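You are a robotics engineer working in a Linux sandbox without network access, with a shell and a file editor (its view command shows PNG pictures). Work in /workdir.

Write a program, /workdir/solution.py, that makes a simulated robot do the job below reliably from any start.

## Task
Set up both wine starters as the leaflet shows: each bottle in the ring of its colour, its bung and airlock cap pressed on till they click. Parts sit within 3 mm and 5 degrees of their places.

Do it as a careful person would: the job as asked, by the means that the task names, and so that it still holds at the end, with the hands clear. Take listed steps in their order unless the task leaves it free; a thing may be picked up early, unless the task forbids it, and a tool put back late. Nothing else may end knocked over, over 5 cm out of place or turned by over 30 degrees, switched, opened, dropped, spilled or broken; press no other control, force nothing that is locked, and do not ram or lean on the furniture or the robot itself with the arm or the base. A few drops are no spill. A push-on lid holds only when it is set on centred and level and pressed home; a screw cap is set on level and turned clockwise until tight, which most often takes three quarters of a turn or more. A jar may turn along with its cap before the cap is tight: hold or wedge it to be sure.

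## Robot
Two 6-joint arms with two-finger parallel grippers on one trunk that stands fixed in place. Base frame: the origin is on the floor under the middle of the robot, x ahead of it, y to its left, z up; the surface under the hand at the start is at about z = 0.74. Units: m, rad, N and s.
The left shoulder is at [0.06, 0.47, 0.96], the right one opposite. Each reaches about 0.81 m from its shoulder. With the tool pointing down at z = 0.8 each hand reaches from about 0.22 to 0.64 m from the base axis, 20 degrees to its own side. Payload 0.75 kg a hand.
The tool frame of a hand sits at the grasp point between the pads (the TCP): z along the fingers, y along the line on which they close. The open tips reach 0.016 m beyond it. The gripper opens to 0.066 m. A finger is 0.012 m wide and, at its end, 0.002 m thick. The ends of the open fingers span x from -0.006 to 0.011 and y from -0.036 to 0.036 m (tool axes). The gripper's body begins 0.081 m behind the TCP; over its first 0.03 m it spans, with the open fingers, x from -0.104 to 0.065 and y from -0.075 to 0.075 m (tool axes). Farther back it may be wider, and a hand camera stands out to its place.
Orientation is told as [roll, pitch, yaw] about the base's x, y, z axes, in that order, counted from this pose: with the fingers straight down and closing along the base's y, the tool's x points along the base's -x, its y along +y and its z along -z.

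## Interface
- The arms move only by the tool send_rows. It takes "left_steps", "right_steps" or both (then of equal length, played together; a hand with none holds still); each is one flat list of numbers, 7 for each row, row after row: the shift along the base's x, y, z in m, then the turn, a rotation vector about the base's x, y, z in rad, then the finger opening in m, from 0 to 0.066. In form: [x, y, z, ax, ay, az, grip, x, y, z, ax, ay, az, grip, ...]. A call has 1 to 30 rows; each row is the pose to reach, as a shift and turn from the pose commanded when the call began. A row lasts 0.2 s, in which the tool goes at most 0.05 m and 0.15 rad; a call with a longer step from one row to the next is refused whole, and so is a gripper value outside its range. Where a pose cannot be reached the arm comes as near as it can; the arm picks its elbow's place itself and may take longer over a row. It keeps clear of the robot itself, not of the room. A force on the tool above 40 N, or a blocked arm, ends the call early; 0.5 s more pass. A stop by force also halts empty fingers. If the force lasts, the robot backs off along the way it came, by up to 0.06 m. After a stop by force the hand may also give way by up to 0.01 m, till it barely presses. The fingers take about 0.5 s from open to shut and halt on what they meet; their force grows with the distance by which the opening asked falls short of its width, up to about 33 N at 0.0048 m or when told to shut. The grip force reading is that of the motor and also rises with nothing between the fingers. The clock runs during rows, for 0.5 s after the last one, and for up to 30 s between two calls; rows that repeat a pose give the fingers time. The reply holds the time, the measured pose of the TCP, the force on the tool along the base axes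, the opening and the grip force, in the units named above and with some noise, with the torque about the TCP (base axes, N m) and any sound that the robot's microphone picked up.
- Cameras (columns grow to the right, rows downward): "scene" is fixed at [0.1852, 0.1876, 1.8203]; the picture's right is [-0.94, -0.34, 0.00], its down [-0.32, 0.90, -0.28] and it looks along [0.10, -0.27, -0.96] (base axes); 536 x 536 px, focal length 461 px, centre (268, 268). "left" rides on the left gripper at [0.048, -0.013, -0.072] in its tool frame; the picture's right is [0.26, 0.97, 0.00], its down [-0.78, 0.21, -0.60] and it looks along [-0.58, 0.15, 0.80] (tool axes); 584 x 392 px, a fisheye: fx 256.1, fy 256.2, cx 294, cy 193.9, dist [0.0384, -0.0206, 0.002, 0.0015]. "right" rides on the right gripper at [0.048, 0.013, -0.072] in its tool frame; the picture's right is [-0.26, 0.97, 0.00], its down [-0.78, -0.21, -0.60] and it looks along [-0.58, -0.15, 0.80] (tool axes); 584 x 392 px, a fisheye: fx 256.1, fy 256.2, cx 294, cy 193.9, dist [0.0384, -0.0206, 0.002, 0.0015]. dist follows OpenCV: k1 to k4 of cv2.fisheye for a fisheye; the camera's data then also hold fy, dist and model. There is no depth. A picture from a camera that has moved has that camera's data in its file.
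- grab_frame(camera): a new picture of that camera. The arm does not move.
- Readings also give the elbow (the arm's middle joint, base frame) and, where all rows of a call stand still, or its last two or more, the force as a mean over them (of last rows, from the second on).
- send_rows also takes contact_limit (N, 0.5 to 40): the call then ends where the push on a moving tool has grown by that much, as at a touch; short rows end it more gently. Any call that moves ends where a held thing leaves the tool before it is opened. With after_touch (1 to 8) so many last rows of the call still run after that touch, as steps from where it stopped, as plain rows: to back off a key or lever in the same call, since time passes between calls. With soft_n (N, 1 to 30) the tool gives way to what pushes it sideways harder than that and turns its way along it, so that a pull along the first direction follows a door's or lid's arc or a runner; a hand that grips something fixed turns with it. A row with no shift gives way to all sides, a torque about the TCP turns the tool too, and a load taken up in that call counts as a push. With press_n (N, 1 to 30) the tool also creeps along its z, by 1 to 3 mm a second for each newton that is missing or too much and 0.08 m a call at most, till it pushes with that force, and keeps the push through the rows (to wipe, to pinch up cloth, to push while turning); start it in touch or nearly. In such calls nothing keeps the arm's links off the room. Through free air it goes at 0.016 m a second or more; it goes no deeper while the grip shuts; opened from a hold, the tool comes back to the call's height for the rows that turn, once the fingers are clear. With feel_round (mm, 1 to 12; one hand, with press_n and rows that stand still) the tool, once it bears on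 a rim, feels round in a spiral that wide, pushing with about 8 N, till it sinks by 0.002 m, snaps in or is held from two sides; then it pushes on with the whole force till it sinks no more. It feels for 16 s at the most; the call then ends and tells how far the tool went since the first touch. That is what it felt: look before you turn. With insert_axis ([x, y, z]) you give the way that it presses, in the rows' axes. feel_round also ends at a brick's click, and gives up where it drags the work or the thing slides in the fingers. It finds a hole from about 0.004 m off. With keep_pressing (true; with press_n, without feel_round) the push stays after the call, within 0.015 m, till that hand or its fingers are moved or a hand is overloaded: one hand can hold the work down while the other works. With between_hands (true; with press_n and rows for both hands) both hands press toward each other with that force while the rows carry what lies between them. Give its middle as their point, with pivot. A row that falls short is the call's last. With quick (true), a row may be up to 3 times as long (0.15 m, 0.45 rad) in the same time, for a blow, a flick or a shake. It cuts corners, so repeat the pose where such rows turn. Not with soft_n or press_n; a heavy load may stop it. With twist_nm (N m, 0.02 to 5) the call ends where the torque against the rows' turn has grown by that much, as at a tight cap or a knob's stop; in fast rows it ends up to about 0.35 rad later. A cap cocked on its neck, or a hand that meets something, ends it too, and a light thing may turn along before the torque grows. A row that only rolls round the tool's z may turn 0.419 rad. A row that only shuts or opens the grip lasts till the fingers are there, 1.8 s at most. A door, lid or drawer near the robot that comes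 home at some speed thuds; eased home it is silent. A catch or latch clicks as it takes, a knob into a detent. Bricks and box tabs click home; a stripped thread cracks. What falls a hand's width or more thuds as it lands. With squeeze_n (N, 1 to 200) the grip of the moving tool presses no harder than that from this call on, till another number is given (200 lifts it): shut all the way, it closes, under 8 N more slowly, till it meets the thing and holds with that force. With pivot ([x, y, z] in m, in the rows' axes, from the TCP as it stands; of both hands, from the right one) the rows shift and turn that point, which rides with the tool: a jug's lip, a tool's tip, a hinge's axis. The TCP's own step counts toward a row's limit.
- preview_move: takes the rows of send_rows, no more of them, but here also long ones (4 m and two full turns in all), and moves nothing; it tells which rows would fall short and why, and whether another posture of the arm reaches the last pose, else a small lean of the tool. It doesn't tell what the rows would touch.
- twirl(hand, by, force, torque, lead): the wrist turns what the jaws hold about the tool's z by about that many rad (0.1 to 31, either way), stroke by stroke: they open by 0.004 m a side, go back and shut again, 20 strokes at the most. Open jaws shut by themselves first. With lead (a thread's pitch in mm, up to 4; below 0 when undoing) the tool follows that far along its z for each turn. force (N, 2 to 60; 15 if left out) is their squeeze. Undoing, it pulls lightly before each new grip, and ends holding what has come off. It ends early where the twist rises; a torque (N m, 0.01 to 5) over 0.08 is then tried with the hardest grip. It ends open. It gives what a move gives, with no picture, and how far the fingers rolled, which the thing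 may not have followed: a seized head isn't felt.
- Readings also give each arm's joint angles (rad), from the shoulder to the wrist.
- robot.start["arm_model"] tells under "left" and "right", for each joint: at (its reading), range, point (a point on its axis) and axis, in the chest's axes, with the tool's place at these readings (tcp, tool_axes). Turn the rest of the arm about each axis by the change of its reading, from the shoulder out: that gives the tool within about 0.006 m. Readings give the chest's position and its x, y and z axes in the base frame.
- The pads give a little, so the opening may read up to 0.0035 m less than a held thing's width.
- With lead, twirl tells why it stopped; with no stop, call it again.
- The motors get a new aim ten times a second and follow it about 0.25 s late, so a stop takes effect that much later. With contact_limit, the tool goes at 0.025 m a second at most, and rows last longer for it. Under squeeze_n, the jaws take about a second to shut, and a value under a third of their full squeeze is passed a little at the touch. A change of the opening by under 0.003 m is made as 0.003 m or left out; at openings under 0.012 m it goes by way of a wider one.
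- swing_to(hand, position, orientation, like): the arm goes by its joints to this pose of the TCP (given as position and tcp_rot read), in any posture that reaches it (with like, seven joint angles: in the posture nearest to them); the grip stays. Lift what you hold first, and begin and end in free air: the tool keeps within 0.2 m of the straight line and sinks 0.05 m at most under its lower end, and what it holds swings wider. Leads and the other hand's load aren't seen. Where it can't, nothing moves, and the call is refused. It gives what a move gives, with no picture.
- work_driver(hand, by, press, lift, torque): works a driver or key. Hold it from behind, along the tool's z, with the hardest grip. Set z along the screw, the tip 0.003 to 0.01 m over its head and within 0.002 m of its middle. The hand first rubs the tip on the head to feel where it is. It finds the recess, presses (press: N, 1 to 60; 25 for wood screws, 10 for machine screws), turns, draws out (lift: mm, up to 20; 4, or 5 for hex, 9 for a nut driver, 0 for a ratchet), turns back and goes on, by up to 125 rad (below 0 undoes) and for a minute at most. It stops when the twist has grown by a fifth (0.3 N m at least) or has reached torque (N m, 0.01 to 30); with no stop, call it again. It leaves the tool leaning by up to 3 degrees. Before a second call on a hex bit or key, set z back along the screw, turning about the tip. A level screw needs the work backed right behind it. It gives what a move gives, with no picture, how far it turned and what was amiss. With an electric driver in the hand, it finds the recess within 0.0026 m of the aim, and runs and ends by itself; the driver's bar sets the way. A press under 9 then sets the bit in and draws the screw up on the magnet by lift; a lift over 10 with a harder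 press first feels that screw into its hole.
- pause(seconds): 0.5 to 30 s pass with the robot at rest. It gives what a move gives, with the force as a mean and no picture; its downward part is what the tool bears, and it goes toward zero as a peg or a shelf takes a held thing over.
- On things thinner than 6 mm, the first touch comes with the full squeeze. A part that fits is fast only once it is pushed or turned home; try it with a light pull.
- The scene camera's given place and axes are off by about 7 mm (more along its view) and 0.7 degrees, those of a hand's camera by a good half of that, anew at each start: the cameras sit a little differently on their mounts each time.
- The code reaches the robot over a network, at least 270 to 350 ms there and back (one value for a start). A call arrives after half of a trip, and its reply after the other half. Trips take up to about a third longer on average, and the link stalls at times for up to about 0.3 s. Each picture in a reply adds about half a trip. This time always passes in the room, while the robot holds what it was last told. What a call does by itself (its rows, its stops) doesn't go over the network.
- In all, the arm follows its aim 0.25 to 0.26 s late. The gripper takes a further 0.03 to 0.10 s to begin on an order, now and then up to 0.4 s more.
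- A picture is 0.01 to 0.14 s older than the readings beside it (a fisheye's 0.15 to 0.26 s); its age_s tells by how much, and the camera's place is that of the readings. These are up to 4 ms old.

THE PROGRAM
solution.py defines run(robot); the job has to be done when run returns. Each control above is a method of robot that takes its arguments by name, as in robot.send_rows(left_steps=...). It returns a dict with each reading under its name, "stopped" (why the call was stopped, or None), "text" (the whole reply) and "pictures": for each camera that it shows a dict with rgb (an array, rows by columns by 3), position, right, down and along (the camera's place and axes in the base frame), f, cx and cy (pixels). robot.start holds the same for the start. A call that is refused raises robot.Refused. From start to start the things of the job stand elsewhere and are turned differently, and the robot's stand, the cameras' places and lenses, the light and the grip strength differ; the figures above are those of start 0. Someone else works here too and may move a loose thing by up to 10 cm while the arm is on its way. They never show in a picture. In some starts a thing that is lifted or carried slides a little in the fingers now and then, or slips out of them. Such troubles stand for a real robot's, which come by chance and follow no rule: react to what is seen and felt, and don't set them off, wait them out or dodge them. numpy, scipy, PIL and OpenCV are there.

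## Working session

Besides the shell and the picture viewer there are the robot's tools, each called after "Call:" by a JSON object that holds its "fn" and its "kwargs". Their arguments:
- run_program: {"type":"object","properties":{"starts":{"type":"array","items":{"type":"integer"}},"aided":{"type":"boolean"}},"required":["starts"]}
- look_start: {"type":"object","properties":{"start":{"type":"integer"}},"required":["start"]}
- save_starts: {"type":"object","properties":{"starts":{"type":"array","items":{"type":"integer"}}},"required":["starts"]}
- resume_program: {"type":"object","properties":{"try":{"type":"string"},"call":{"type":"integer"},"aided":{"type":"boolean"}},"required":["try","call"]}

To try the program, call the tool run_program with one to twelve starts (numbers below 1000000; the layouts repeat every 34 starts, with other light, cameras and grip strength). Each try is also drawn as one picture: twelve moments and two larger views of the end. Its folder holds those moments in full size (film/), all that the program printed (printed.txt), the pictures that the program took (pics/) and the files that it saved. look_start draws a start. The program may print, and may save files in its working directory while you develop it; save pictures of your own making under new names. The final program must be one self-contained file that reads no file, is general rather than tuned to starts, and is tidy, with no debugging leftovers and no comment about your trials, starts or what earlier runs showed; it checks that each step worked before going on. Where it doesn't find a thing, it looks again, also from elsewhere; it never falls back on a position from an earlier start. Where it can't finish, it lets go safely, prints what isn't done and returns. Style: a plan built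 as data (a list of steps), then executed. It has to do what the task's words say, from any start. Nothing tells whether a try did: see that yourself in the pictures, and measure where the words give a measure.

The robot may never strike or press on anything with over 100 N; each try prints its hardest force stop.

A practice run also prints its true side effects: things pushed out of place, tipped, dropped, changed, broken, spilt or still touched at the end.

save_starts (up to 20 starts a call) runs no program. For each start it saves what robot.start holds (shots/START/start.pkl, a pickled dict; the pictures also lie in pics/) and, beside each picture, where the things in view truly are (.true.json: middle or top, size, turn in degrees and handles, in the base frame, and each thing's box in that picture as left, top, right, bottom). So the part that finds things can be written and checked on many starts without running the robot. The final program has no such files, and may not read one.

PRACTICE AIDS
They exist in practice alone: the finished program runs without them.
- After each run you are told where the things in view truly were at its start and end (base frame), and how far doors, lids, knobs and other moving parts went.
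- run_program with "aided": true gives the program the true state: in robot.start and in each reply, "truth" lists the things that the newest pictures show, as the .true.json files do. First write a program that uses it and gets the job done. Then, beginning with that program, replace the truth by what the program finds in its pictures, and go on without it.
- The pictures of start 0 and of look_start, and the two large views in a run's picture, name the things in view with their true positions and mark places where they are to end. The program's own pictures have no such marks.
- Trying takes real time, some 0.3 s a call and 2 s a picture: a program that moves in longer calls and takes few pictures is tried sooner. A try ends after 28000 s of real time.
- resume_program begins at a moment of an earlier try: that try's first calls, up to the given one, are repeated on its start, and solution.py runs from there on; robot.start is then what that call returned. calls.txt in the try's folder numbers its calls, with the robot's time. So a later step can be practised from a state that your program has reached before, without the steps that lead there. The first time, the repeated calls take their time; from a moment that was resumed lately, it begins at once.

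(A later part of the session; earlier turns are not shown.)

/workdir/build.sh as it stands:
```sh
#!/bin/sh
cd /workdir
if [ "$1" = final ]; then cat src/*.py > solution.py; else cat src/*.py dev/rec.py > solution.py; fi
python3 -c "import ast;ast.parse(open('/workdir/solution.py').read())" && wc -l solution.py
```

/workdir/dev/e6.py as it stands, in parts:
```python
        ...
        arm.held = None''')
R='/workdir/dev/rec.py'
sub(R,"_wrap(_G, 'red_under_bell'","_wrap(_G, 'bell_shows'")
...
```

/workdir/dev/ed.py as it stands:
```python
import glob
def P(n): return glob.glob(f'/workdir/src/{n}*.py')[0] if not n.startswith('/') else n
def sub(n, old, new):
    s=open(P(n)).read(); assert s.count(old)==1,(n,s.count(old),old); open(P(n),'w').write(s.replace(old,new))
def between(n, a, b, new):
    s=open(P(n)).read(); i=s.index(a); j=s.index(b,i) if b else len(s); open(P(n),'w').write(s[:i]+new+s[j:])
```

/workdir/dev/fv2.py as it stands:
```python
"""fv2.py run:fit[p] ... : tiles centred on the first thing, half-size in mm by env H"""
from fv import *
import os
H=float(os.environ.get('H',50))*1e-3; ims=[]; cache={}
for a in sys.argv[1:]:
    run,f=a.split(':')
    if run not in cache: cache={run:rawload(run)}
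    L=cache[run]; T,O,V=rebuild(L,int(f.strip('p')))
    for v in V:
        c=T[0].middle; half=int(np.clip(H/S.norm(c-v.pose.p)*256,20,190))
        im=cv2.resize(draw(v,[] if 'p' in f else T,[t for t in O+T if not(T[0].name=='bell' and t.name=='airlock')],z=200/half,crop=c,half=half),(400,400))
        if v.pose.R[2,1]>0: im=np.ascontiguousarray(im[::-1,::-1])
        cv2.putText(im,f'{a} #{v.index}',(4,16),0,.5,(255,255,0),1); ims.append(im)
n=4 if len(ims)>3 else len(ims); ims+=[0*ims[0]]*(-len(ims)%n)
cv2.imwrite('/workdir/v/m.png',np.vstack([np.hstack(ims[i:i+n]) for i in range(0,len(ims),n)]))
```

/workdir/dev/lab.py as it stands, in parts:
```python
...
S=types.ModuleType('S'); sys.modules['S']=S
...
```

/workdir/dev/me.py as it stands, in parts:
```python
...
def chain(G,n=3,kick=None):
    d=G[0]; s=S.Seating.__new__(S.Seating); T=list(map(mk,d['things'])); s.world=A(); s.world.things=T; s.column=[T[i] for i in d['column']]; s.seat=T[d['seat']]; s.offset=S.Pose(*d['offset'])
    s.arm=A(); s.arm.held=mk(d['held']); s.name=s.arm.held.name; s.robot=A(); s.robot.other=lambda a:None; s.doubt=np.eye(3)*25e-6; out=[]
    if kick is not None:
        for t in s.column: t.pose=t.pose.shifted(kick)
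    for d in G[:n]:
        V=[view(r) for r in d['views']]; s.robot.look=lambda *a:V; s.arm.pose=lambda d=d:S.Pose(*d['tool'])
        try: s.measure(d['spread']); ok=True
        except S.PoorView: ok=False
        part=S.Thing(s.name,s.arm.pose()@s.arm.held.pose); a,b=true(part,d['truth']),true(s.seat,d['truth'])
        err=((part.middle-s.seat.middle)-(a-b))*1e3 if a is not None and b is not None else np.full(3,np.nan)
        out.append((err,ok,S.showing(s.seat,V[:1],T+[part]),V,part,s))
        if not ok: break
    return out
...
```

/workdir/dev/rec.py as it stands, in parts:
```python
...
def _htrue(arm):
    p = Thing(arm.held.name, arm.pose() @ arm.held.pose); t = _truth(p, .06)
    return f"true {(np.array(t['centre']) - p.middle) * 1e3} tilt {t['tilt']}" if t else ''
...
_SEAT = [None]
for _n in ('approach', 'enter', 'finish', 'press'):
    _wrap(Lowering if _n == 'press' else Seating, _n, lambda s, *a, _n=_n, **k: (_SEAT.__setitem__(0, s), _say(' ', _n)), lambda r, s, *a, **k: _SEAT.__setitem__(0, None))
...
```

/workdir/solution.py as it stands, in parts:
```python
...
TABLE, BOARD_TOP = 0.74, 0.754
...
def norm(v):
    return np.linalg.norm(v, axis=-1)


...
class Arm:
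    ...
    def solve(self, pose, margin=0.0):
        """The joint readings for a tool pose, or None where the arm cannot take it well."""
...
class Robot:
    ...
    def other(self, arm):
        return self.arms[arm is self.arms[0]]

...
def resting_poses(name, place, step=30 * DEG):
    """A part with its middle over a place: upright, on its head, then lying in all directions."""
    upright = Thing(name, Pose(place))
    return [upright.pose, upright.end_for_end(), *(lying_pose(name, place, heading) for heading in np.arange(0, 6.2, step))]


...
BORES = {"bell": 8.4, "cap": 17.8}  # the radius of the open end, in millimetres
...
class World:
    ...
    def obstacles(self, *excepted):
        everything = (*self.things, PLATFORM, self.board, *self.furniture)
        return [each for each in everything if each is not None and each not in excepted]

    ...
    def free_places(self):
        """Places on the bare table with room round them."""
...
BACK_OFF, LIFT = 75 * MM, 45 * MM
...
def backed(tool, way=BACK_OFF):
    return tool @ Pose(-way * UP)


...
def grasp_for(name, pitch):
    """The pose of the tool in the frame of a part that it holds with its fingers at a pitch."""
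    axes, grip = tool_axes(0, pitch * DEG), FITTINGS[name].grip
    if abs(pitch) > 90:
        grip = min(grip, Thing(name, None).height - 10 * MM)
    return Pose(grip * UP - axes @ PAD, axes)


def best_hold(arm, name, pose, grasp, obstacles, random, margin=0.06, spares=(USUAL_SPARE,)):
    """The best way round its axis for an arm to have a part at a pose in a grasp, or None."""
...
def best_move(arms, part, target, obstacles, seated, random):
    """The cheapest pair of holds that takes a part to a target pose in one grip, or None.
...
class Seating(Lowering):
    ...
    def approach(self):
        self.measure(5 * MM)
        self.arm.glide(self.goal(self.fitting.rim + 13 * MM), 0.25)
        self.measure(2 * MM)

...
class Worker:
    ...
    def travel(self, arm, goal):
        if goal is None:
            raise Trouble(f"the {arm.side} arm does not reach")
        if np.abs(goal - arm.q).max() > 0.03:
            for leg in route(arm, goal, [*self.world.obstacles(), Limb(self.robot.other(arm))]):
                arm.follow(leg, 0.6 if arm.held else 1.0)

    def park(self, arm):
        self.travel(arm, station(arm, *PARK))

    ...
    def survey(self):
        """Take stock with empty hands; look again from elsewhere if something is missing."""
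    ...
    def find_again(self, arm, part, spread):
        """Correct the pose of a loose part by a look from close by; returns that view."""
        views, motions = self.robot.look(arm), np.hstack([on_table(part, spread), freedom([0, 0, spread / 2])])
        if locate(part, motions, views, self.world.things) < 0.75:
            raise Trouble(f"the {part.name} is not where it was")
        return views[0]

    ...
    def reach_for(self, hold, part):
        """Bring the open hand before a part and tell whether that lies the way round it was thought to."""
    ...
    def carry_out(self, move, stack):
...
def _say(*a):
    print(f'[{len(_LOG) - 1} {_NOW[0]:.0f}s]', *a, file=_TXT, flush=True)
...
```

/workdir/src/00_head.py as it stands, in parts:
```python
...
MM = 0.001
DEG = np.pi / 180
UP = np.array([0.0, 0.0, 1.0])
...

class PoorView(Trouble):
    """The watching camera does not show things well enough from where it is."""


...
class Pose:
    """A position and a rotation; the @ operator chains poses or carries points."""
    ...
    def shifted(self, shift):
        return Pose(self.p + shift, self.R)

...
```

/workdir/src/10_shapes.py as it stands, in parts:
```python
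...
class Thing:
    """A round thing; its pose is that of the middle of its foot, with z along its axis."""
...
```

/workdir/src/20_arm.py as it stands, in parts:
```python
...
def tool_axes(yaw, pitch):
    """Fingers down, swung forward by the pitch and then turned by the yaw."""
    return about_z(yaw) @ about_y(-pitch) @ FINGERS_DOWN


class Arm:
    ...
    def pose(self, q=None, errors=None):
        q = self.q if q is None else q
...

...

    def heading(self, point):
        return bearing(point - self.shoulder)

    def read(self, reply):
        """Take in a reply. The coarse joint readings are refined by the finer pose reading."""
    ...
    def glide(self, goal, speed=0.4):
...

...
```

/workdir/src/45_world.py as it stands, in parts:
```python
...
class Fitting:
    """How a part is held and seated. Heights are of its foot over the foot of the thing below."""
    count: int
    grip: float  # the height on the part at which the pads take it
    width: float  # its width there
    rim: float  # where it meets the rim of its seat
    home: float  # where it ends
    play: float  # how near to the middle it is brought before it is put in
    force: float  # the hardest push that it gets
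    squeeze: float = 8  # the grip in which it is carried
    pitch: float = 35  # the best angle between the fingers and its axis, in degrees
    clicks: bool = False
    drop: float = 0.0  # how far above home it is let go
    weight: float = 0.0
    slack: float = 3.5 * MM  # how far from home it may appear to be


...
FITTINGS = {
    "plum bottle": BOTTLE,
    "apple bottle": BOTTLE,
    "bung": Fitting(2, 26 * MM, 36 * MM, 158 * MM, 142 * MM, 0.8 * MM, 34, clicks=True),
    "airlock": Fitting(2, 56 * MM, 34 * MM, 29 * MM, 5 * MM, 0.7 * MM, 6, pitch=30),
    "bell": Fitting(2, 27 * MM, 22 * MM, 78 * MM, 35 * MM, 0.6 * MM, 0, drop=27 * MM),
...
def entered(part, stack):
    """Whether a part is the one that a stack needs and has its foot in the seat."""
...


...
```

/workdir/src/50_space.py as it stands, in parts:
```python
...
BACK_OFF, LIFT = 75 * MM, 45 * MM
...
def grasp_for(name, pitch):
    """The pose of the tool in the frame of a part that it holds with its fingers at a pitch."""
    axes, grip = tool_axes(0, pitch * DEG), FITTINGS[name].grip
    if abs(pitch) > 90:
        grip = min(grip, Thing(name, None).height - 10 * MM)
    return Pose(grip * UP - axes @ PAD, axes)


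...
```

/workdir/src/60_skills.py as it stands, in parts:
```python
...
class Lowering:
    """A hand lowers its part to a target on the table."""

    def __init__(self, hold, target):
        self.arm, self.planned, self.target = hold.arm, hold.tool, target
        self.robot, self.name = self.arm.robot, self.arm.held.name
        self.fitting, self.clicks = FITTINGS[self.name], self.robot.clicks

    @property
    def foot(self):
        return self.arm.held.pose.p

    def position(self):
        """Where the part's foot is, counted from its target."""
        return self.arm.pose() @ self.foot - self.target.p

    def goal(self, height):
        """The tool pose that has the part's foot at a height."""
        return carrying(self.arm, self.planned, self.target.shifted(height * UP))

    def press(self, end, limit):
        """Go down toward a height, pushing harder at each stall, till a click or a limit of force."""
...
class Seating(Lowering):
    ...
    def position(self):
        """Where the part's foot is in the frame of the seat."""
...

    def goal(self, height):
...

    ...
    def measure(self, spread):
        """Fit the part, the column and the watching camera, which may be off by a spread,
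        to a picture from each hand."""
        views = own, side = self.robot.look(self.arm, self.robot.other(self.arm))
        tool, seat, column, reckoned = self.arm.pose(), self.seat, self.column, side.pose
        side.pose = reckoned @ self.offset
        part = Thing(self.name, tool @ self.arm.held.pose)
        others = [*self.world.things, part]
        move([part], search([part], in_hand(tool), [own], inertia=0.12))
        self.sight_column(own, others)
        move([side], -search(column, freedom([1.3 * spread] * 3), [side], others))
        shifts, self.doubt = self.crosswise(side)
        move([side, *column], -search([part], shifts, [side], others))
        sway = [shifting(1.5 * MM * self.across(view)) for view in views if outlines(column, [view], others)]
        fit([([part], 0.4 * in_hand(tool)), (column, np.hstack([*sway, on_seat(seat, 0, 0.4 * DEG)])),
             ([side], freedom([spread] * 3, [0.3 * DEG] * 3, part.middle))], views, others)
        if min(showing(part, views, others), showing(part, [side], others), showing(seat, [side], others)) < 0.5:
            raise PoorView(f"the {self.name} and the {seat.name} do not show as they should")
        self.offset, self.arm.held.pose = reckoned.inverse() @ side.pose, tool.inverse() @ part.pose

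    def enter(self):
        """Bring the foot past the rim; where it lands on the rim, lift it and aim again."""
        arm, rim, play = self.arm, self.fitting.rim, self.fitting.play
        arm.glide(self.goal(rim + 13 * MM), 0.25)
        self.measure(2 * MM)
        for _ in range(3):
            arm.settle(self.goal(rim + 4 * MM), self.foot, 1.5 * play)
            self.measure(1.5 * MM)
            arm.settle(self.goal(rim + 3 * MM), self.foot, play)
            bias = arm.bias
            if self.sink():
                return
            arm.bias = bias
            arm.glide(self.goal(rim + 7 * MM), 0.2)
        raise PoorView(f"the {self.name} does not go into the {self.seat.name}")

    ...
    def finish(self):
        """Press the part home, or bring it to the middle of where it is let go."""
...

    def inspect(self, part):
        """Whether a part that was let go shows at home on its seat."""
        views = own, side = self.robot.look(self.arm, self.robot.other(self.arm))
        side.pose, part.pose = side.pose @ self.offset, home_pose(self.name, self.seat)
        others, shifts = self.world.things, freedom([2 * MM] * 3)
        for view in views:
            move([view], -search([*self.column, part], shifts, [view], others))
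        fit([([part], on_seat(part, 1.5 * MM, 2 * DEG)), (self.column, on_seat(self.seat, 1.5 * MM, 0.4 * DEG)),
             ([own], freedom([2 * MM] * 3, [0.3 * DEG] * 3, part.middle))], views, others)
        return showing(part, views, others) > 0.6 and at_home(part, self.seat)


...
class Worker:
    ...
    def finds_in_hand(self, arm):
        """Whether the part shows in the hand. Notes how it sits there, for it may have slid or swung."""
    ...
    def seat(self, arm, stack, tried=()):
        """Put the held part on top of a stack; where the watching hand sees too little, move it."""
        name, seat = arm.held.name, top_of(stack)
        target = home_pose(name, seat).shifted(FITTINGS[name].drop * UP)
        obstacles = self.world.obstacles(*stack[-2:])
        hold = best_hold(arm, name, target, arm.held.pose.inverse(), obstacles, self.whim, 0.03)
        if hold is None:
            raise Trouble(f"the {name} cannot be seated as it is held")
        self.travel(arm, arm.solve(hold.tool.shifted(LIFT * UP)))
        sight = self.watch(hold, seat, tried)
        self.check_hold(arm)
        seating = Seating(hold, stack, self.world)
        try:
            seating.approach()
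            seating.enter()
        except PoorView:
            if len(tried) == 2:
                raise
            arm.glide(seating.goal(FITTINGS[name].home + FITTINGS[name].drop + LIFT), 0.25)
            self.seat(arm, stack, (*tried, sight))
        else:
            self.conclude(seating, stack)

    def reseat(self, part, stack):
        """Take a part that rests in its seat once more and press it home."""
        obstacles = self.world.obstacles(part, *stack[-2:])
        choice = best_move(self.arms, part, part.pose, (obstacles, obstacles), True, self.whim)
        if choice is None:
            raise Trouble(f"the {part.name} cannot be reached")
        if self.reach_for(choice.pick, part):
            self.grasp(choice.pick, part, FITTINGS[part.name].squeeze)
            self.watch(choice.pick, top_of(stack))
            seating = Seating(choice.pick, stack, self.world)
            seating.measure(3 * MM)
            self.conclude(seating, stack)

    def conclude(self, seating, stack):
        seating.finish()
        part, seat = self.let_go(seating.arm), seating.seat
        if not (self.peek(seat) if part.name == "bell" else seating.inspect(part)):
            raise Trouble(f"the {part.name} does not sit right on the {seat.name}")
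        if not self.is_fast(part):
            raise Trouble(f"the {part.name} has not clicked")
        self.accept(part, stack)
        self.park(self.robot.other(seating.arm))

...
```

```bash
cd /workdir/dev; python3 - <<'E'
from ed import *
import re
sub('00','''class PoorView(Trouble):
    """The watching camera does not show things well enough from where it is."""''','''class Miss(Trouble):
    """A part was not brought into its seat; watching from another side may help."""''')
s=open(P('60')).read().replace('PoorView','Miss'); open(P('60'),'w').write(s)
sub('60','''        arm.glide(self.goal(rim + 13 * MM), 0.25)
''','''        self.measure(5 * MM)
        arm.glide(self.goal(rim + 13 * MM), 0.25)
''')
sub('60','''    def inspect(self, part):''','''    def retreat(self):
        """Lift the part clear of the seat again."""
        arm, fitting = self.arm, self.fitting
        arm.payload = fitting.weight
        arm.glide(arm.pose().shifted(max(fitting.home + fitting.drop + LIFT - self.position()[2], 0) * UP), 0.25)

    def inspect(self, part):''')
between('60','''        try:
            seating.approach()''','    def reseat(self','''        try:
            seating.enter()
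            seating.finish()
            if not self.robot.clicks and not (self.finds_in_hand(arm) and entered(arm.carried, stack)):
                raise Miss(f"the {name} has moved in the hand and not gone in")
        except Miss:
            seating.retreat()
            if len(tried) == 2:
                raise
            self.seat(arm, stack, (*tried, sight))
        else:
            self.conclude(seating, stack)

''')
sub('60','''            seating.measure(3 * MM)
''','''            seating.measure(3 * MM)
            seating.finish()
''')
sub('60','''    def conclude(self, seating, stack):
        seating.finish()
''','''    def conclude(self, seating, stack):
        """Let go of a part in its seat and check that it stays at home."""
''')
sub('60','where the watching hand sees too little, move it."""','after a miss, try again and watch from elsewhere."""')
sub('20','''    def heading(self, point):''','''    @property
    def carried(self):
        """The held part where it is now."""
        return Thing(self.held.name, self.pose() @ self.held.pose)

    def heading(self, point):''')
s=open(P('60')).read(); print(s.count('Thing(arm.held.name, arm.pose() @ arm.held.pose)')); s=s.replace('Thing(arm.held.name, arm.pose() @ arm.held.pose)','arm.carried')
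s=s.replace('part = Thing(self.name, tool @ self.arm.held.pose)','part = self.arm.carried'); open(P('60'),'w').write(s)
sub('45','''    clicks: bool = False
''','''    lower: float = 0.0  # how far down slanting fingers take it, so that their camera sees the seat
    clicks: bool = False
''')
sub('45','0.7 * MM, 6, pitch=30),','0.7 * MM, 6, pitch=30, lower=13 * MM),')
sub('50','''    axes, grip = tool_axes(0, pitch * DEG), FITTINGS[name].grip
''','''    axes, fitting = tool_axes(0, pitch * DEG), FITTINGS[name]
    grip = fitting.grip - np.interp(abs(pitch), [35, 55], [0, fitting.lower])
''')
sub('/workdir/dev/me.py',"s.robot.look=lambda *a:V; s.arm.pose=lambda d=d:S.Pose(*d['tool'])","s.robot.look=lambda *a:V; s.arm.pose=lambda d=d:S.Pose(*d['tool']); s.arm.carried=S.Thing(s.name,s.arm.pose()@s.arm.held.pose)")
sub('/workdir/dev/me.py',"PoorView","Miss")
sub('/workdir/dev/rec.py',"for _n in ('approach', 'enter', 'finish', 'press'):","for _n in ('enter', 'finish', 'press', 'retreat'):")
E
cd ..; ./build.sh; cd dev; (python3 p3.py 0 17 > /tmp/a.txt &  python3 p3.py 17 34 > /tmp/b.txt; wait); cat /tmp/a.txt /tmp/b.txt | grep -o "^[0-9]* \|\S*airl\S*\|\S*NO\S*" | tr '\n' ' ' | sed 's#/[0-9]*d[0-9]*##g'
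```

```text
2
2110 solution.py
0  airl:r55c2.2 airl:r27c0.5 1  airl:r55c1.8 airl:r27c1.0 2  airl:r35c0.7 airl:r27c0.5 3  airl:r35c0.7 airl:l35c1.1 4  airl:r55c1.8 airl:r27c0.5 5  airl:r44c2.4e0.76 airl:r27c0.4 6  airl:r44c1.2 airl:r27c0.4 7  airl:l44c1.0 airl:r27c0.2 8  airl:l27c0.3 airl:r27c0.3 9  airl:r44c1.2 airl:r27c0.5 10  airl:r35c0.9 airl:r27c0.5 11  airl:r27c0.7 airl:r27c0.4 12  airl:r35c1.1 airl:r65c5.6e0.78 13  airl:l44c2.9 airl:r27c0.4 14  airl:r27c0.2 airl:r44c1.1 15  airl:r44c1.4 airl:r35c1.1 16  airl:r27c0.4 airl:r35c0.7 17  airl:r27c0.3 airl:r35c0.9 18  airl:r44c1.6 airl:r27c0.8 19  airl:r44c1.1 airl:r27c0.4 20  airl:r44c1.7 airl:r27c0.3 21  airl:r27c0.2 airl:r44c1.8 22  airl:r27c0.5 airl:r27c0.5 23  airl:r55c1.9 RELAY-airl:r27c0.3 airl:l44c1.2 24  airl:r44c1.4 airl:r27c0.4 25  RELAY-airl:r27c0.3 airl:l27c0.3 airl:r55c1.8 26  airl:r35c1.4 airl:r27c0.5 27  airl:r44c1.0 airl:r27c0.5 28  airl:r27c0.4 airl:r27c0.7 29  airl:r27c0.3 airl:r27c0.5 30  airl:r27c0.5 airl:r27c0.4 31  airl:l27c0.6 airl:r27c0.5 32  airl:l44c1.5 airl:r27c0.3 33  airl:r35c0.7 airl:r35c5.9e0.70 
```

```bash
cd /workdir; awk -F'[][ ]' '$2>=700 && $2<=900' runs/027_start23/trace.txt | cut -c1-170 | grep "PICK\|WAY\|move\|fit\|hold\|found" | head -70; grep -B12 "TROUBLE in find_again" runs/027_start{18,23,32}/trace.txt -h | grep "PICK\|fit\|found\|TROUBLE" | cut -c1-150;  grep -h "stock" runs/027_start{18,23,32}/trace.txt | cut -c1-420
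```

```text
[701 1169s]     fit 88 airlock:1.9
[702 1174s]   move cost 0.5 RELAY to [260.  40. 740.] z1.0
[702 1174s] PICK bell right cost 0.2 pitch 35 [ 712.  -325.2  740.9]
[706 1183s]     fit 89 bell:1.8
[706 1183s]   found [ 709.3 -324.8  741.3] tilt0.2
[709 1187s]     fit 90 bell:1.8
[709 1187s]   found [ 709.2 -325.   741.1] tilt0.3
[709 1187s]   WAY False bell fit 90 tilt 0 true 0
[712 1191s]     fit 91 bell:1.8
[712 1191s]   found [ 709.2 -324.7  741.2] tilt0.4
[716 1197s]     fit 92 bell:1.7
[716 1197s]   hold True pad-on-part h28.2 r1.1 tilt1.0 gap22.0 true [ 0.6 -7.3 -1. ] tilt 0
[719 1202s]     fit 93 bell:1.7
[719 1202s]   hold True pad-on-part h28.2 r1.3 tilt1.3 gap22.0 true [ 1.7 -8.5 -0.4] tilt 0
[734 1242s]     fit 94 airlock:1.7
[734 1242s]   move cost 1.4 seats
[734 1242s] PICK bell left cost 0.5 pitch 44 [260.9  42.5 739.4]
[741 1263s]     fit 95 bell:1.7
[741 1263s]   found [260.8  42.4 742. ] tilt0.2
[744 1267s]     fit 96 bell:1.8
[744 1267s]   found [261.2  42.8 742.8] tilt0.2
[744 1267s]   WAY False bell fit 96 tilt 0 true 0
[747 1271s]     fit 97 bell:1.4
[747 1271s]   found [261.2  43.2 742.7] tilt0.6
[752 1278s]     fit 98 bell:1.6
[752 1278s]   hold True pad-on-part h27.1 r0.8 tilt1.5 gap22.0 true [ 1.  -2.1 -2.5] tilt 0
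[755 1282s]     fit 99 bell:1.5
[755 1282s]   hold True pad-on-part h27.2 r1.1 tilt2.6 gap22.0 true [ 0.7 -2.3 -2.2] tilt 0
[761 1302s]     fit 100 bell:1.4
[761 1302s]   hold True pad-on-part h27.4 r1.2 tilt2.0 gap22.0 true [ 4.1 -8.9  0.6] tilt 2
[764 1304s]     fit 101 bell:1.2/0.9 apple bottle:0.0/2.3 bung:0.0/1.3 airlock:1.3/1.0
[768 1308s]     fit 102 bell:1.0/1.2 apple bottle:0.0/2.3 bung:0.0/1.2 airlock:1.1/1.0
[773 1313s]     fit 103 bell:1.1/1.5 apple bottle:0.0/2.2 bung:0.2/1.4 airlock:1.3/0.9
[785 1341s]     fit 104 airlock:1.7
[785 1341s]   move cost 4.4 seats
[785 1341s] PICK cap right cost 3.0 pitch 55 [ 421.1 -302.4  740.3]
[790 1377s]     fit 105 cap:2.0
[790 1377s]   found [ 420.6 -299.9  738.5] tilt1.0
[793 1381s]     fit 106 cap:1.8
[793 1381s]   found [ 420.7 -300.1  739.1] tilt1.2
[793 1381s]   WAY True cap fit 106 tilt 1 true 0
[794 1385s]   move cost 4.8 seats
[794 1385s] PICK cap right cost 3.2 pitch 55 [ 370.5 -228.4  740.2]
[801 1434s]     fit 107 cap:2.0
[801 1434s]   found [ 371.6 -229.5  738.7] tilt0.8
[804 1438s]     fit 108 cap:1.4
[804 1438s]   found [ 371.7 -229.7  739. ] tilt1.2
[804 1438s]   WAY False cap fit 108 tilt 1 true 0
[807 1442s]     fit 109 cap:1.0
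[807 1442s]   found [ 371.  -231.1  738.5] tilt3.2
[812 1449s]     fit 110 cap:0.6
[812 1449s]     fit 111 cap:0.7
[812 1449s]     fit 112 cap:0.5
[812 1449s]     fit 113 cap:0.8
[812 1449s]   hold True pad-on-part h8.4 r2.7 tilt6.7 gap42.3 true [-3.6 -3.4 -1.2] tilt 0
[815 1454s]     fit 114 cap:1.0
[815 1454s]     fit 115 cap:1.6
[815 1454s]   hold True pad-on-part h9.4 r3.4 tilt0.6 gap42.3 true [ 0.  -3.7  0.3] tilt 0
[821 1474s]     fit 116 cap:1.9
[821 1474s]   hold True pad-on-part h9.5 r2.8 tilt0.2 gap42.3 true [ 3.  -7.   1.4] tilt 1
[824 1476s]     fit 117 cap:1.9/1.9 plum bottle:0.0/2.2 bung:0.0/1.2 airlock:1.8/1.9 bell:0.7/0.0
[828 1481s]     fit 118 cap:1.9/1.9 plum bottle:0.0/2.3 bung:0.0/1.3 airlock:1.5/1.7 bell:0.0/0.0
[835 1488s]     fit 119 cap:1.8/1.9 plum bottle:0.0/2.4 bung:0.4/1.3 airlock:1.7/1.6 bell:0.0/0.0
[856 1516s]     fit 120 cap:1.1/1.7 plum bottle:1.1/2.1 bung:1.7/1.7 airlock:2.3/2.2 bell:0.0/0.0
[857 1522s]   move cost 5.1 RELAY to [320.  -26.  761.5] z0.0
[857 1522s] PICK cap right cost 1.5 pitch 130 [ 420.6 -299.9  751.1]
[862 1556s]     fit 121 cap:2.0
[862 1556s]   found [ 421.  -303.4  751. ] tilt179.3
[865 1560s]     fit 122 cap:2.0
[865 1560s]   found [ 420.9 -303.5  751.1] tilt179.4
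[210 369s]     fit 29 bung:1.8/1.9 plum bottle:1.9/2.3
[211 376s] PICK bung left cost 0.3 pitch 35 [255.6 -15.8 739.8]
[216 385s]     fit 30 bung:1.7
[216 385s]   found [257.2 -14.6 742.1] tilt0.6
[219 390s]     fit 31 bung:0.0
[219 390s] TROUBLE in find_again : the bung is not where it was
[154 253s]     fit 19 apple bottle:1.9/2.2 yellow ring:1.2/1.5
[155 260s] PICK bung left cost 1.7 pitch 35 [461.  -14.8 739.9]
[160 269s]     fit 20 bung:1.6
[160 269s]   found [459.6 -14.8 742. ] tilt0.7
[163 273s]     fit 21 bung:1.5
[163 273s]   found [459.4 -14.8 741.8] tilt0.7
[166 277s]     fit 22 bung:0.0
[166 277s] TROUBLE in find_again : the bung is not where it was
[471 788s]     fit 74 airlock:1.4
[471 788s] PICK bell right cost 0.7 pitch 35 [ 566.  -431.8  741.5]
[476 800s]     fit 75 bell:1.6
[476 800s]   found [ 564.9 -433.1  742.6] tilt0.3
[479 804s]     fit 76 bell:0.0
[479 804s] TROUBLE in find_again : the bell is not where it was
[54 98s] stock purple ring[451,96,754] yellow ring[421,-40,753] plum bottle[536,446,740] apple bottle[491,250,740] bung[327,260,740] bung[256,-16,740] airlock[260,-415,739] airlock[416,-363,739] bell[270,-125,740] bell[556,-144,739] cap[344,-176,740] cap[568,-211,740]
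[268 484s] stock purple ring[451,96,754] plum bottle[451,96,753] bung[451,96,895] yellow ring[421,-40,753] apple bottle[421,-41,753] bung[241,-99,739] airlock[260,-414,738] airlock[416,-363,739] bell[269,-125,740] bell[556,-144,739] cap[344,-176,739] cap[568,-211,739]
[527 915s] stock purple ring[451,96,754] plum bottle[451,96,754] bung[451,97,896] yellow ring[422,-41,754] apple bottle[421,-41,753] bung[420,-40,895] airlock[260,-414,738] airlock[322,135,740] bell[556,-144,739] bell[269,-126,739] cap[344,-176,741] cap[568,-211,740]
[657 1152s] stock purple ring[451,97,754] plum bottle[451,98,753] bung[451,97,895] airlock[451,96,900] yellow ring[422,-40,754] apple bottle[421,-40,754] bung[420,-41,896] airlock[292,-428,756]z-0.03 bell[556,-144,739] bell[269,-126,740] cap[344,-176,740] cap[568,-211,740]
[54 94s] stock purple ring[478,98,754] yellow ring[618,112,754] plum bottle[516,258,740] apple bottle[337,46,740] bung[423,294,740] bung[461,-15,740] airlock[475,-168,739] airlock[592,-137,740] bell[712,-326,741] bell[486,-383,741] cap[421,-303,740] cap[370,-229,740]
[216 368s] stock purple ring[478,98,754] plum bottle[478,97,753] yellow ring[617,112,754] apple bottle[618,109,754] bung[423,294,740] bung[529,-50,740] airlock[475,-168,739] airlock[592,-137,740] bell[712,-325,741] bell[487,-383,741] cap[421,-302,741] cap[371,-228,741]
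[537 872s] stock purple ring[478,98,754] plum bottle[478,96,753] bung[479,97,895] yellow ring[618,113,753] apple bottle[619,110,753] bung[618,111,895] airlock[592,-137,740] airlock[406,86,758]z-0.02 bell[486,-383,741] bell[712,-325,741] cap[421,-302,740] cap[370,-228,740]
[54 95s] stock purple ring[429,-29,754] yellow ring[431,-169,754] plum bottle[584,188,738] apple bottle[453,178,739] bung[303,256,739] bung[501,79,740] airlock[536,-3,739] airlock[610,-114,741] bell[566,-432,742] bell[243,-191,740] cap[606,-248,741] cap[308,-51,740]
[527 892s] stock purple ring[429,-29,753] plum bottle[429,-30,755] bung[427,-29,897] airlock[427,-29,902] bell[427,-29,937] yellow ring[432,-170,755] apple bottle[432,-171,753] bung[430,-170,895] airlock[430,-170,900] bell[581,-515,741] cap[606,-249,741] cap[308,-51,739]
```

```bash
cd /workdir/dev; H=32 python3 fv2.py 027_start23:105p 027_start23:106p 027_start23:108p 027_start23:109p 027_start23:121p 027_start23:122p 027_start23:110 027_start23:113
```

```text
(no output)
```

View /workdir/v/m.png

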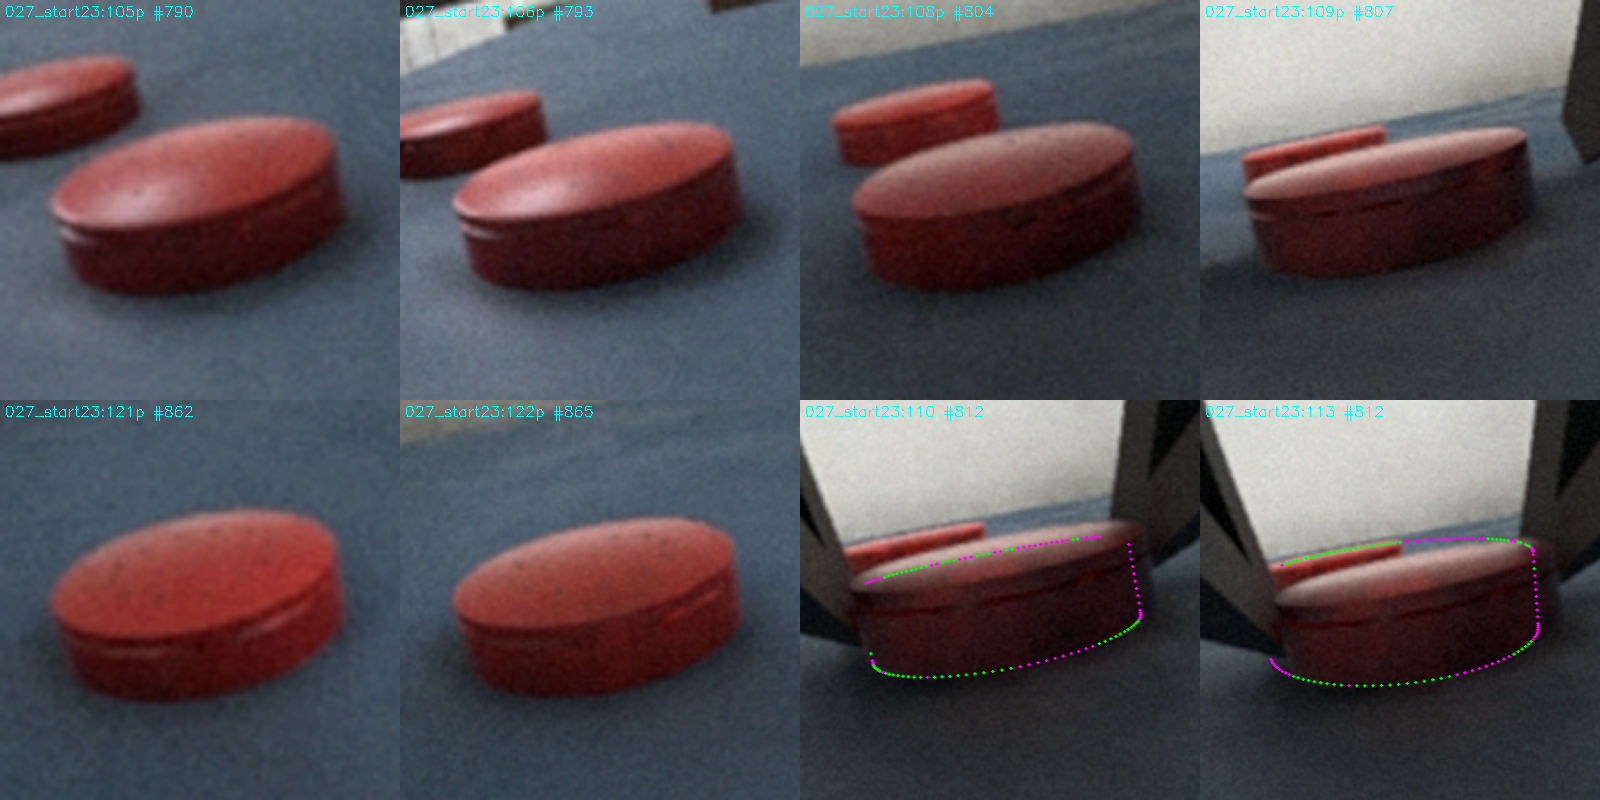

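```bash
cd /workdir/dev; cat > inv.py <<'E'


# ---- development: turn one part of each named kind over by relays, photograph, then do the job
_wwr = wrong_way_round
def _photos(w, part, truth_up):
    """look at a part as a pick would, from several finger angles"""
    for pitch in (18, 35, 55, 65, 90, 115, 130, 145, 162):
        holds = [h for h in (best_hold(a, part.name, part.pose, grasp_for(part.name, pitch), w.world.obstacles(part), w.whim) for a in w.arms) if h]
        if holds:
            h = min(holds, key=lambda h: h.cost)
            try:
                w.park(w.robot.other(h.arm)); w.travel(h.arm, h.arm.solve(backed(h.tool, BACK_OFF / 2))); h.arm.grip(h.opening)
                w.find_again(h.arm, part, 4 * MM); _say('PHOTO', part.name, 'fit', len(_FITS) - 1, 'right', truth_up)
            except Trouble as e: _say('no photo', e)
def _turn_over(w, name):
    global wrong_way_round
    wrong_way_round = lambda *a: False
    part = min((p for p in w.world.loose if p.name == name), key=lambda p: norm(p.pose.p - [0.42, -0.1, TABLE]))
    if name in BORES: _photos(w, part, 1)
    for pose_z in (0, -1):
        places = sorted(w.world.free_places(), key=lambda p: norm(p - [0.42, -0.1, TABLE]))[:12]
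        poses = [q for p in places for q in (resting_poses(name, p, 45 * DEG)[2:] if pose_z == 0 else resting_poses(name, p)[1:2])]
        ob = w.world.obstacles(part)
        moves = list(itertools.islice(filter(None, (best_move(w.arms, part, q, (ob, ob), False, w.whim) for q in poses)), 8))
        m = min(moves, key=lambda m: m.cost); _say('TURN', name, f'{m.cost:.1f}', m.target.p * 1e3, m.target.axis)
        w.reach_for(m.pick, part); w.carry_out(m, None); part = w.world.loose[-1]
        if name in BORES: _photos(w, part, 1)
def _prepare(controls):
    global wrong_way_round, Worker
    w = Worker(controls); w.survey()
    for name in INVERT:
        try: _turn_over(w, name)
        except (Trouble, ValueError) as e: _say('TURN FAILED', name, repr(e)); w.survey()
    wrong_way_round = _wwr; _say('PREPARED')
    Worker = lambda c: w
    _run0(controls)
_run0 = _run; _run = _prepare
E
cd ..; ./build.sh; cat dev/inv.py >> solution.py; echo "INVERT = ('cap','bell','bung'); TRIES = 9" >> solution.py
```

```text
2110 solution.py
```

Call:
{"fn": "run_program", "kwargs": {"starts": [22,24,28,30], "aided": true}}

```text
start 22: the program ran to its end; ended at 2405 s after 1226 calls; force stops 0; side effects: none; picture: runs/028_start22/film.png
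truly, at the start (base frame, m): bottle board middle [0.386, -0.017, 0.756], turned 142.0 degrees; plum starter bottle middle [0.454, 0.43, 0.819], turned 74.0 degrees; airlock middle [0.251, -0.197, 0.779], turned 67.0 degrees; airlock bell middle [0.403, -0.319, 0.755], turned 89.0 degrees; apple starter bottle middle [0.5, 0.176, 0.819], turned 18.0 degrees; airlock middle [0.387, -0.268, 0.779], turned 170.0 degrees; airlock bell middle [0.571, -0.188, 0.755], turned 8.0 degrees; bored bung middle [0.253, 0.326, 0.754], turned 161.0 degrees; airlock cap middle [0.63, -0.214, 0.746], turned 39.0 degrees; bored bung middle [0.276, 0.199, 0.754], turned -129.0 degrees; airlock cap middle [0.389, -0.196, 0.746], turned -146.0 degrees; drilled block middle [0.485, -0.275, 0.754], turned -90.0 degrees; starters leaflet middle [0.699, 0.105, 0.873], turned -83.0 degrees
truly, at the end (base frame, m): bottle board middle [0.386, -0.017, 0.756], turned 142.0 degrees; plum starter bottle middle [0.438, -0.063, 0.833], turned -6.0 degrees; airlock middle [0.329, 0.023, 0.94], turned 7.0 degrees; airlock bell middle [0.44, -0.062, 0.951], turned -160.0 degrees; apple starter bottle middle [0.329, 0.023, 0.833], turned -13.0 degrees; airlock middle [0.438, -0.063, 0.94], turned 99.0 degrees; airlock bell middle [0.329, 0.025, 0.951], turned -42.0 degrees; bored bung middle [0.438, -0.063, 0.91], turned -120.0 degrees; airlock cap middle [0.438, -0.063, 0.976], turned 39.0 degrees; bored bung middle [0.329, 0.023, 0.911], turned 97.0 degrees; airlock cap middle [0.329, 0.023, 0.976], turned -147.0 degrees
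Trouble with the bell at the yellow ring: the bell and the airlock do not show as they should
Trouble with the bell at the yellow ring: the right arm was out of reach
Both wine starters are set up.

start 24: the program ran to its end; ended at 2929 s after 1426 calls; force stops 2, the hardest at 46 N; side effects: none; picture: runs/028_start24/film.png
truly, at the start (base frame, m): bottle board middle [0.444, 0.017, 0.756], turned -92.0 degrees; plum starter bottle middle [0.411, 0.42, 0.819], turned -127.0 degrees; airlock middle [0.565, -0.121, 0.779], turned 96.0 degrees; airlock bell middle [0.378, -0.392, 0.755], turned -121.0 degrees; apple starter bottle middle [0.487, 0.215, 0.819], turned -155.0 degrees; airlock middle [0.395, -0.191, 0.779], turned 112.0 degrees; airlock bell middle [0.313, -0.063, 0.755], turned 135.0 degrees; bored bung middle [0.348, 0.258, 0.754], turned 0.0 degrees; airlock cap middle [0.272, -0.142, 0.746], turned -175.0 degrees; bored bung middle [0.311, 0.068, 0.754], turned 100.0 degrees; airlock cap middle [0.318, -0.295, 0.746], turned -114.0 degrees; drilled block middle [0.485, -0.275, 0.754], turned -90.0 degrees; starters leaflet middle [0.738, -0.081, 0.873], turned -99.0 degrees
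truly, at the end (base frame, m): bottle board middle [0.444, 0.017, 0.756], turned -92.0 degrees; plum starter bottle middle [0.451, 0.086, 0.833], turned -157.0 degrees; airlock middle [0.451, 0.086, 0.94], turned 76.0 degrees; airlock bell middle [0.442, -0.052, 0.951], turned 94.0 degrees; apple starter bottle middle [0.445, -0.053, 0.833], turned 156.0 degrees; airlock middle [0.445, -0.053, 0.94], turned 23.0 degrees; airlock bell middle [0.452, 0.084, 0.951], turned -60.0 degrees; bored bung middle [0.451, 0.086, 0.91], turned -128.0 degrees; airlock cap middle [0.445, -0.052, 0.976], turned 65.0 degrees; bored bung middle [0.445, -0.053, 0.911], turned -140.0 degrees; airlock cap middle [0.451, 0.086, 0.976], turned 16.0 degrees
Trouble with the bell at the purple ring: the bell is not in the hand as it should be
Trouble with the bell at the purple ring: the bell cannot be seated as it is held
Both wine starters are set up.

start 28: the program ran to its end; ended at 1935 s after 1001 calls; force stops 0; side effects: none; picture: runs/028_start28/film.png
truly, at the start (base frame, m): bottle board middle [0.364, 0.011, 0.756], turned 109.0 degrees; plum starter bottle middle [0.479, 0.347, 0.819], turned 55.0 degrees; airlock middle [0.53, -0.064, 0.779], turned -142.0 degrees; airlock bell middle [0.393, -0.366, 0.755], turned -57.0 degrees; apple starter bottle middle [0.578, 0.199, 0.819], turned -59.0 degrees; airlock middle [0.395, -0.198, 0.779], turned -94.0 degrees; airlock bell middle [0.326, -0.212, 0.755], turned 56.0 degrees; bored bung middle [0.443, 0.237, 0.754], turned 90.0 degrees; airlock cap middle [0.496, -0.41, 0.746], turned -33.0 degrees; bored bung middle [0.544, 0.105, 0.754], turned 173.0 degrees; airlock cap middle [0.238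, -0.255, 0.746], turned -21.0 degrees; drilled block middle [0.485, -0.275, 0.754], turned -90.0 degrees
truly, at the end (base frame, m): bottle board middle [0.364, 0.011, 0.756], turned 109.0 degrees; plum starter bottle middle [0.383, -0.056, 0.833], turned 24.0 degrees; airlock middle [0.338, 0.074, 0.94], turned -141.0 degrees; airlock bell middle [0.383, -0.056, 0.951], turned -128.0 degrees; apple starter bottle middle [0.338, 0.074, 0.833], turned -77.0 degrees; airlock middle [0.383, -0.056, 0.94], turned -15.0 degrees; airlock bell middle [0.339, 0.075, 0.952], turned 5.0 degrees; bored bung middle [0.338, 0.074, 0.911], turned -59.0 degrees; airlock cap middle [0.383, -0.056, 0.976], turned -114.0 degrees; bored bung middle [0.383, -0.056, 0.91], turned 103.0 degrees; airlock cap middle [0.338, 0.074, 0.976], turned 33.0 degrees
Both wine starters are set up.

start 30: the program ran to its end; ended at 1947 s after 1022 calls; force stops 0; side effects: none; picture: runs/028_start30/film.png
truly, at the start (base frame, m): bottle board middle [0.315, -0.075, 0.756], turned 1.0 degrees; plum starter bottle middle [0.366, 0.333, 0.819], turned 17.0 degrees; airlock middle [0.277, -0.181, 0.779], turned 84.0 degrees; airlock bell middle [0.298, -0.346, 0.755], turned 92.0 degrees; apple starter bottle middle [0.231, 0.214, 0.819], turned 12.0 degrees; airlock middle [0.365, -0.251, 0.779], turned 148.0 degrees; airlock bell middle [0.503, -0.131, 0.755], turned -37.0 degrees; bored bung middle [0.323, 0.032, 0.754], turned 22.0 degrees; airlock cap middle [0.225, -0.26, 0.746], turned -120.0 degrees; bored bung middle [0.366, 0.169, 0.754], turned -103.0 degrees; airlock cap middle [0.356, -0.399, 0.746], turned 178.0 degrees; drilled block middle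 [0.435, -0.275, 0.754], turned -90.0 degrees; starters leaflet middle [0.683, 0.031, 0.873], turned -86.0 degrees
truly, at the end (base frame, m): bottle board middle [0.315, -0.075, 0.756], turned 1.0 degrees; plum starter bottle middle [0.245, -0.071, 0.833], turned -33.0 degrees; airlock middle [0.384, -0.07, 0.94], turned 4.0 degrees; apple starter bottle middle [0.384, -0.07, 0.833], turned 64.0 degrees; airlock middle [0.245, -0.072, 0.94], turned 68.0 degrees; airlock bell middle [0.385, -0.069, 0.951], turned -40.0 degrees; bored bung middle [0.245, -0.072, 0.911], turned 53.0 degrees; airlock cap middle [0.385, -0.07, 0.976], turned -148.0 degrees; bored bung middle [0.384, -0.07, 0.911], turned 118.0 degrees; airlock cap middle [0.245, -0.073, 0.976], turned 118.0 degrees; drilled block middle [0.435, -0.275, 0.754], turned -90.0 degrees
Both wine starters are set up.
```

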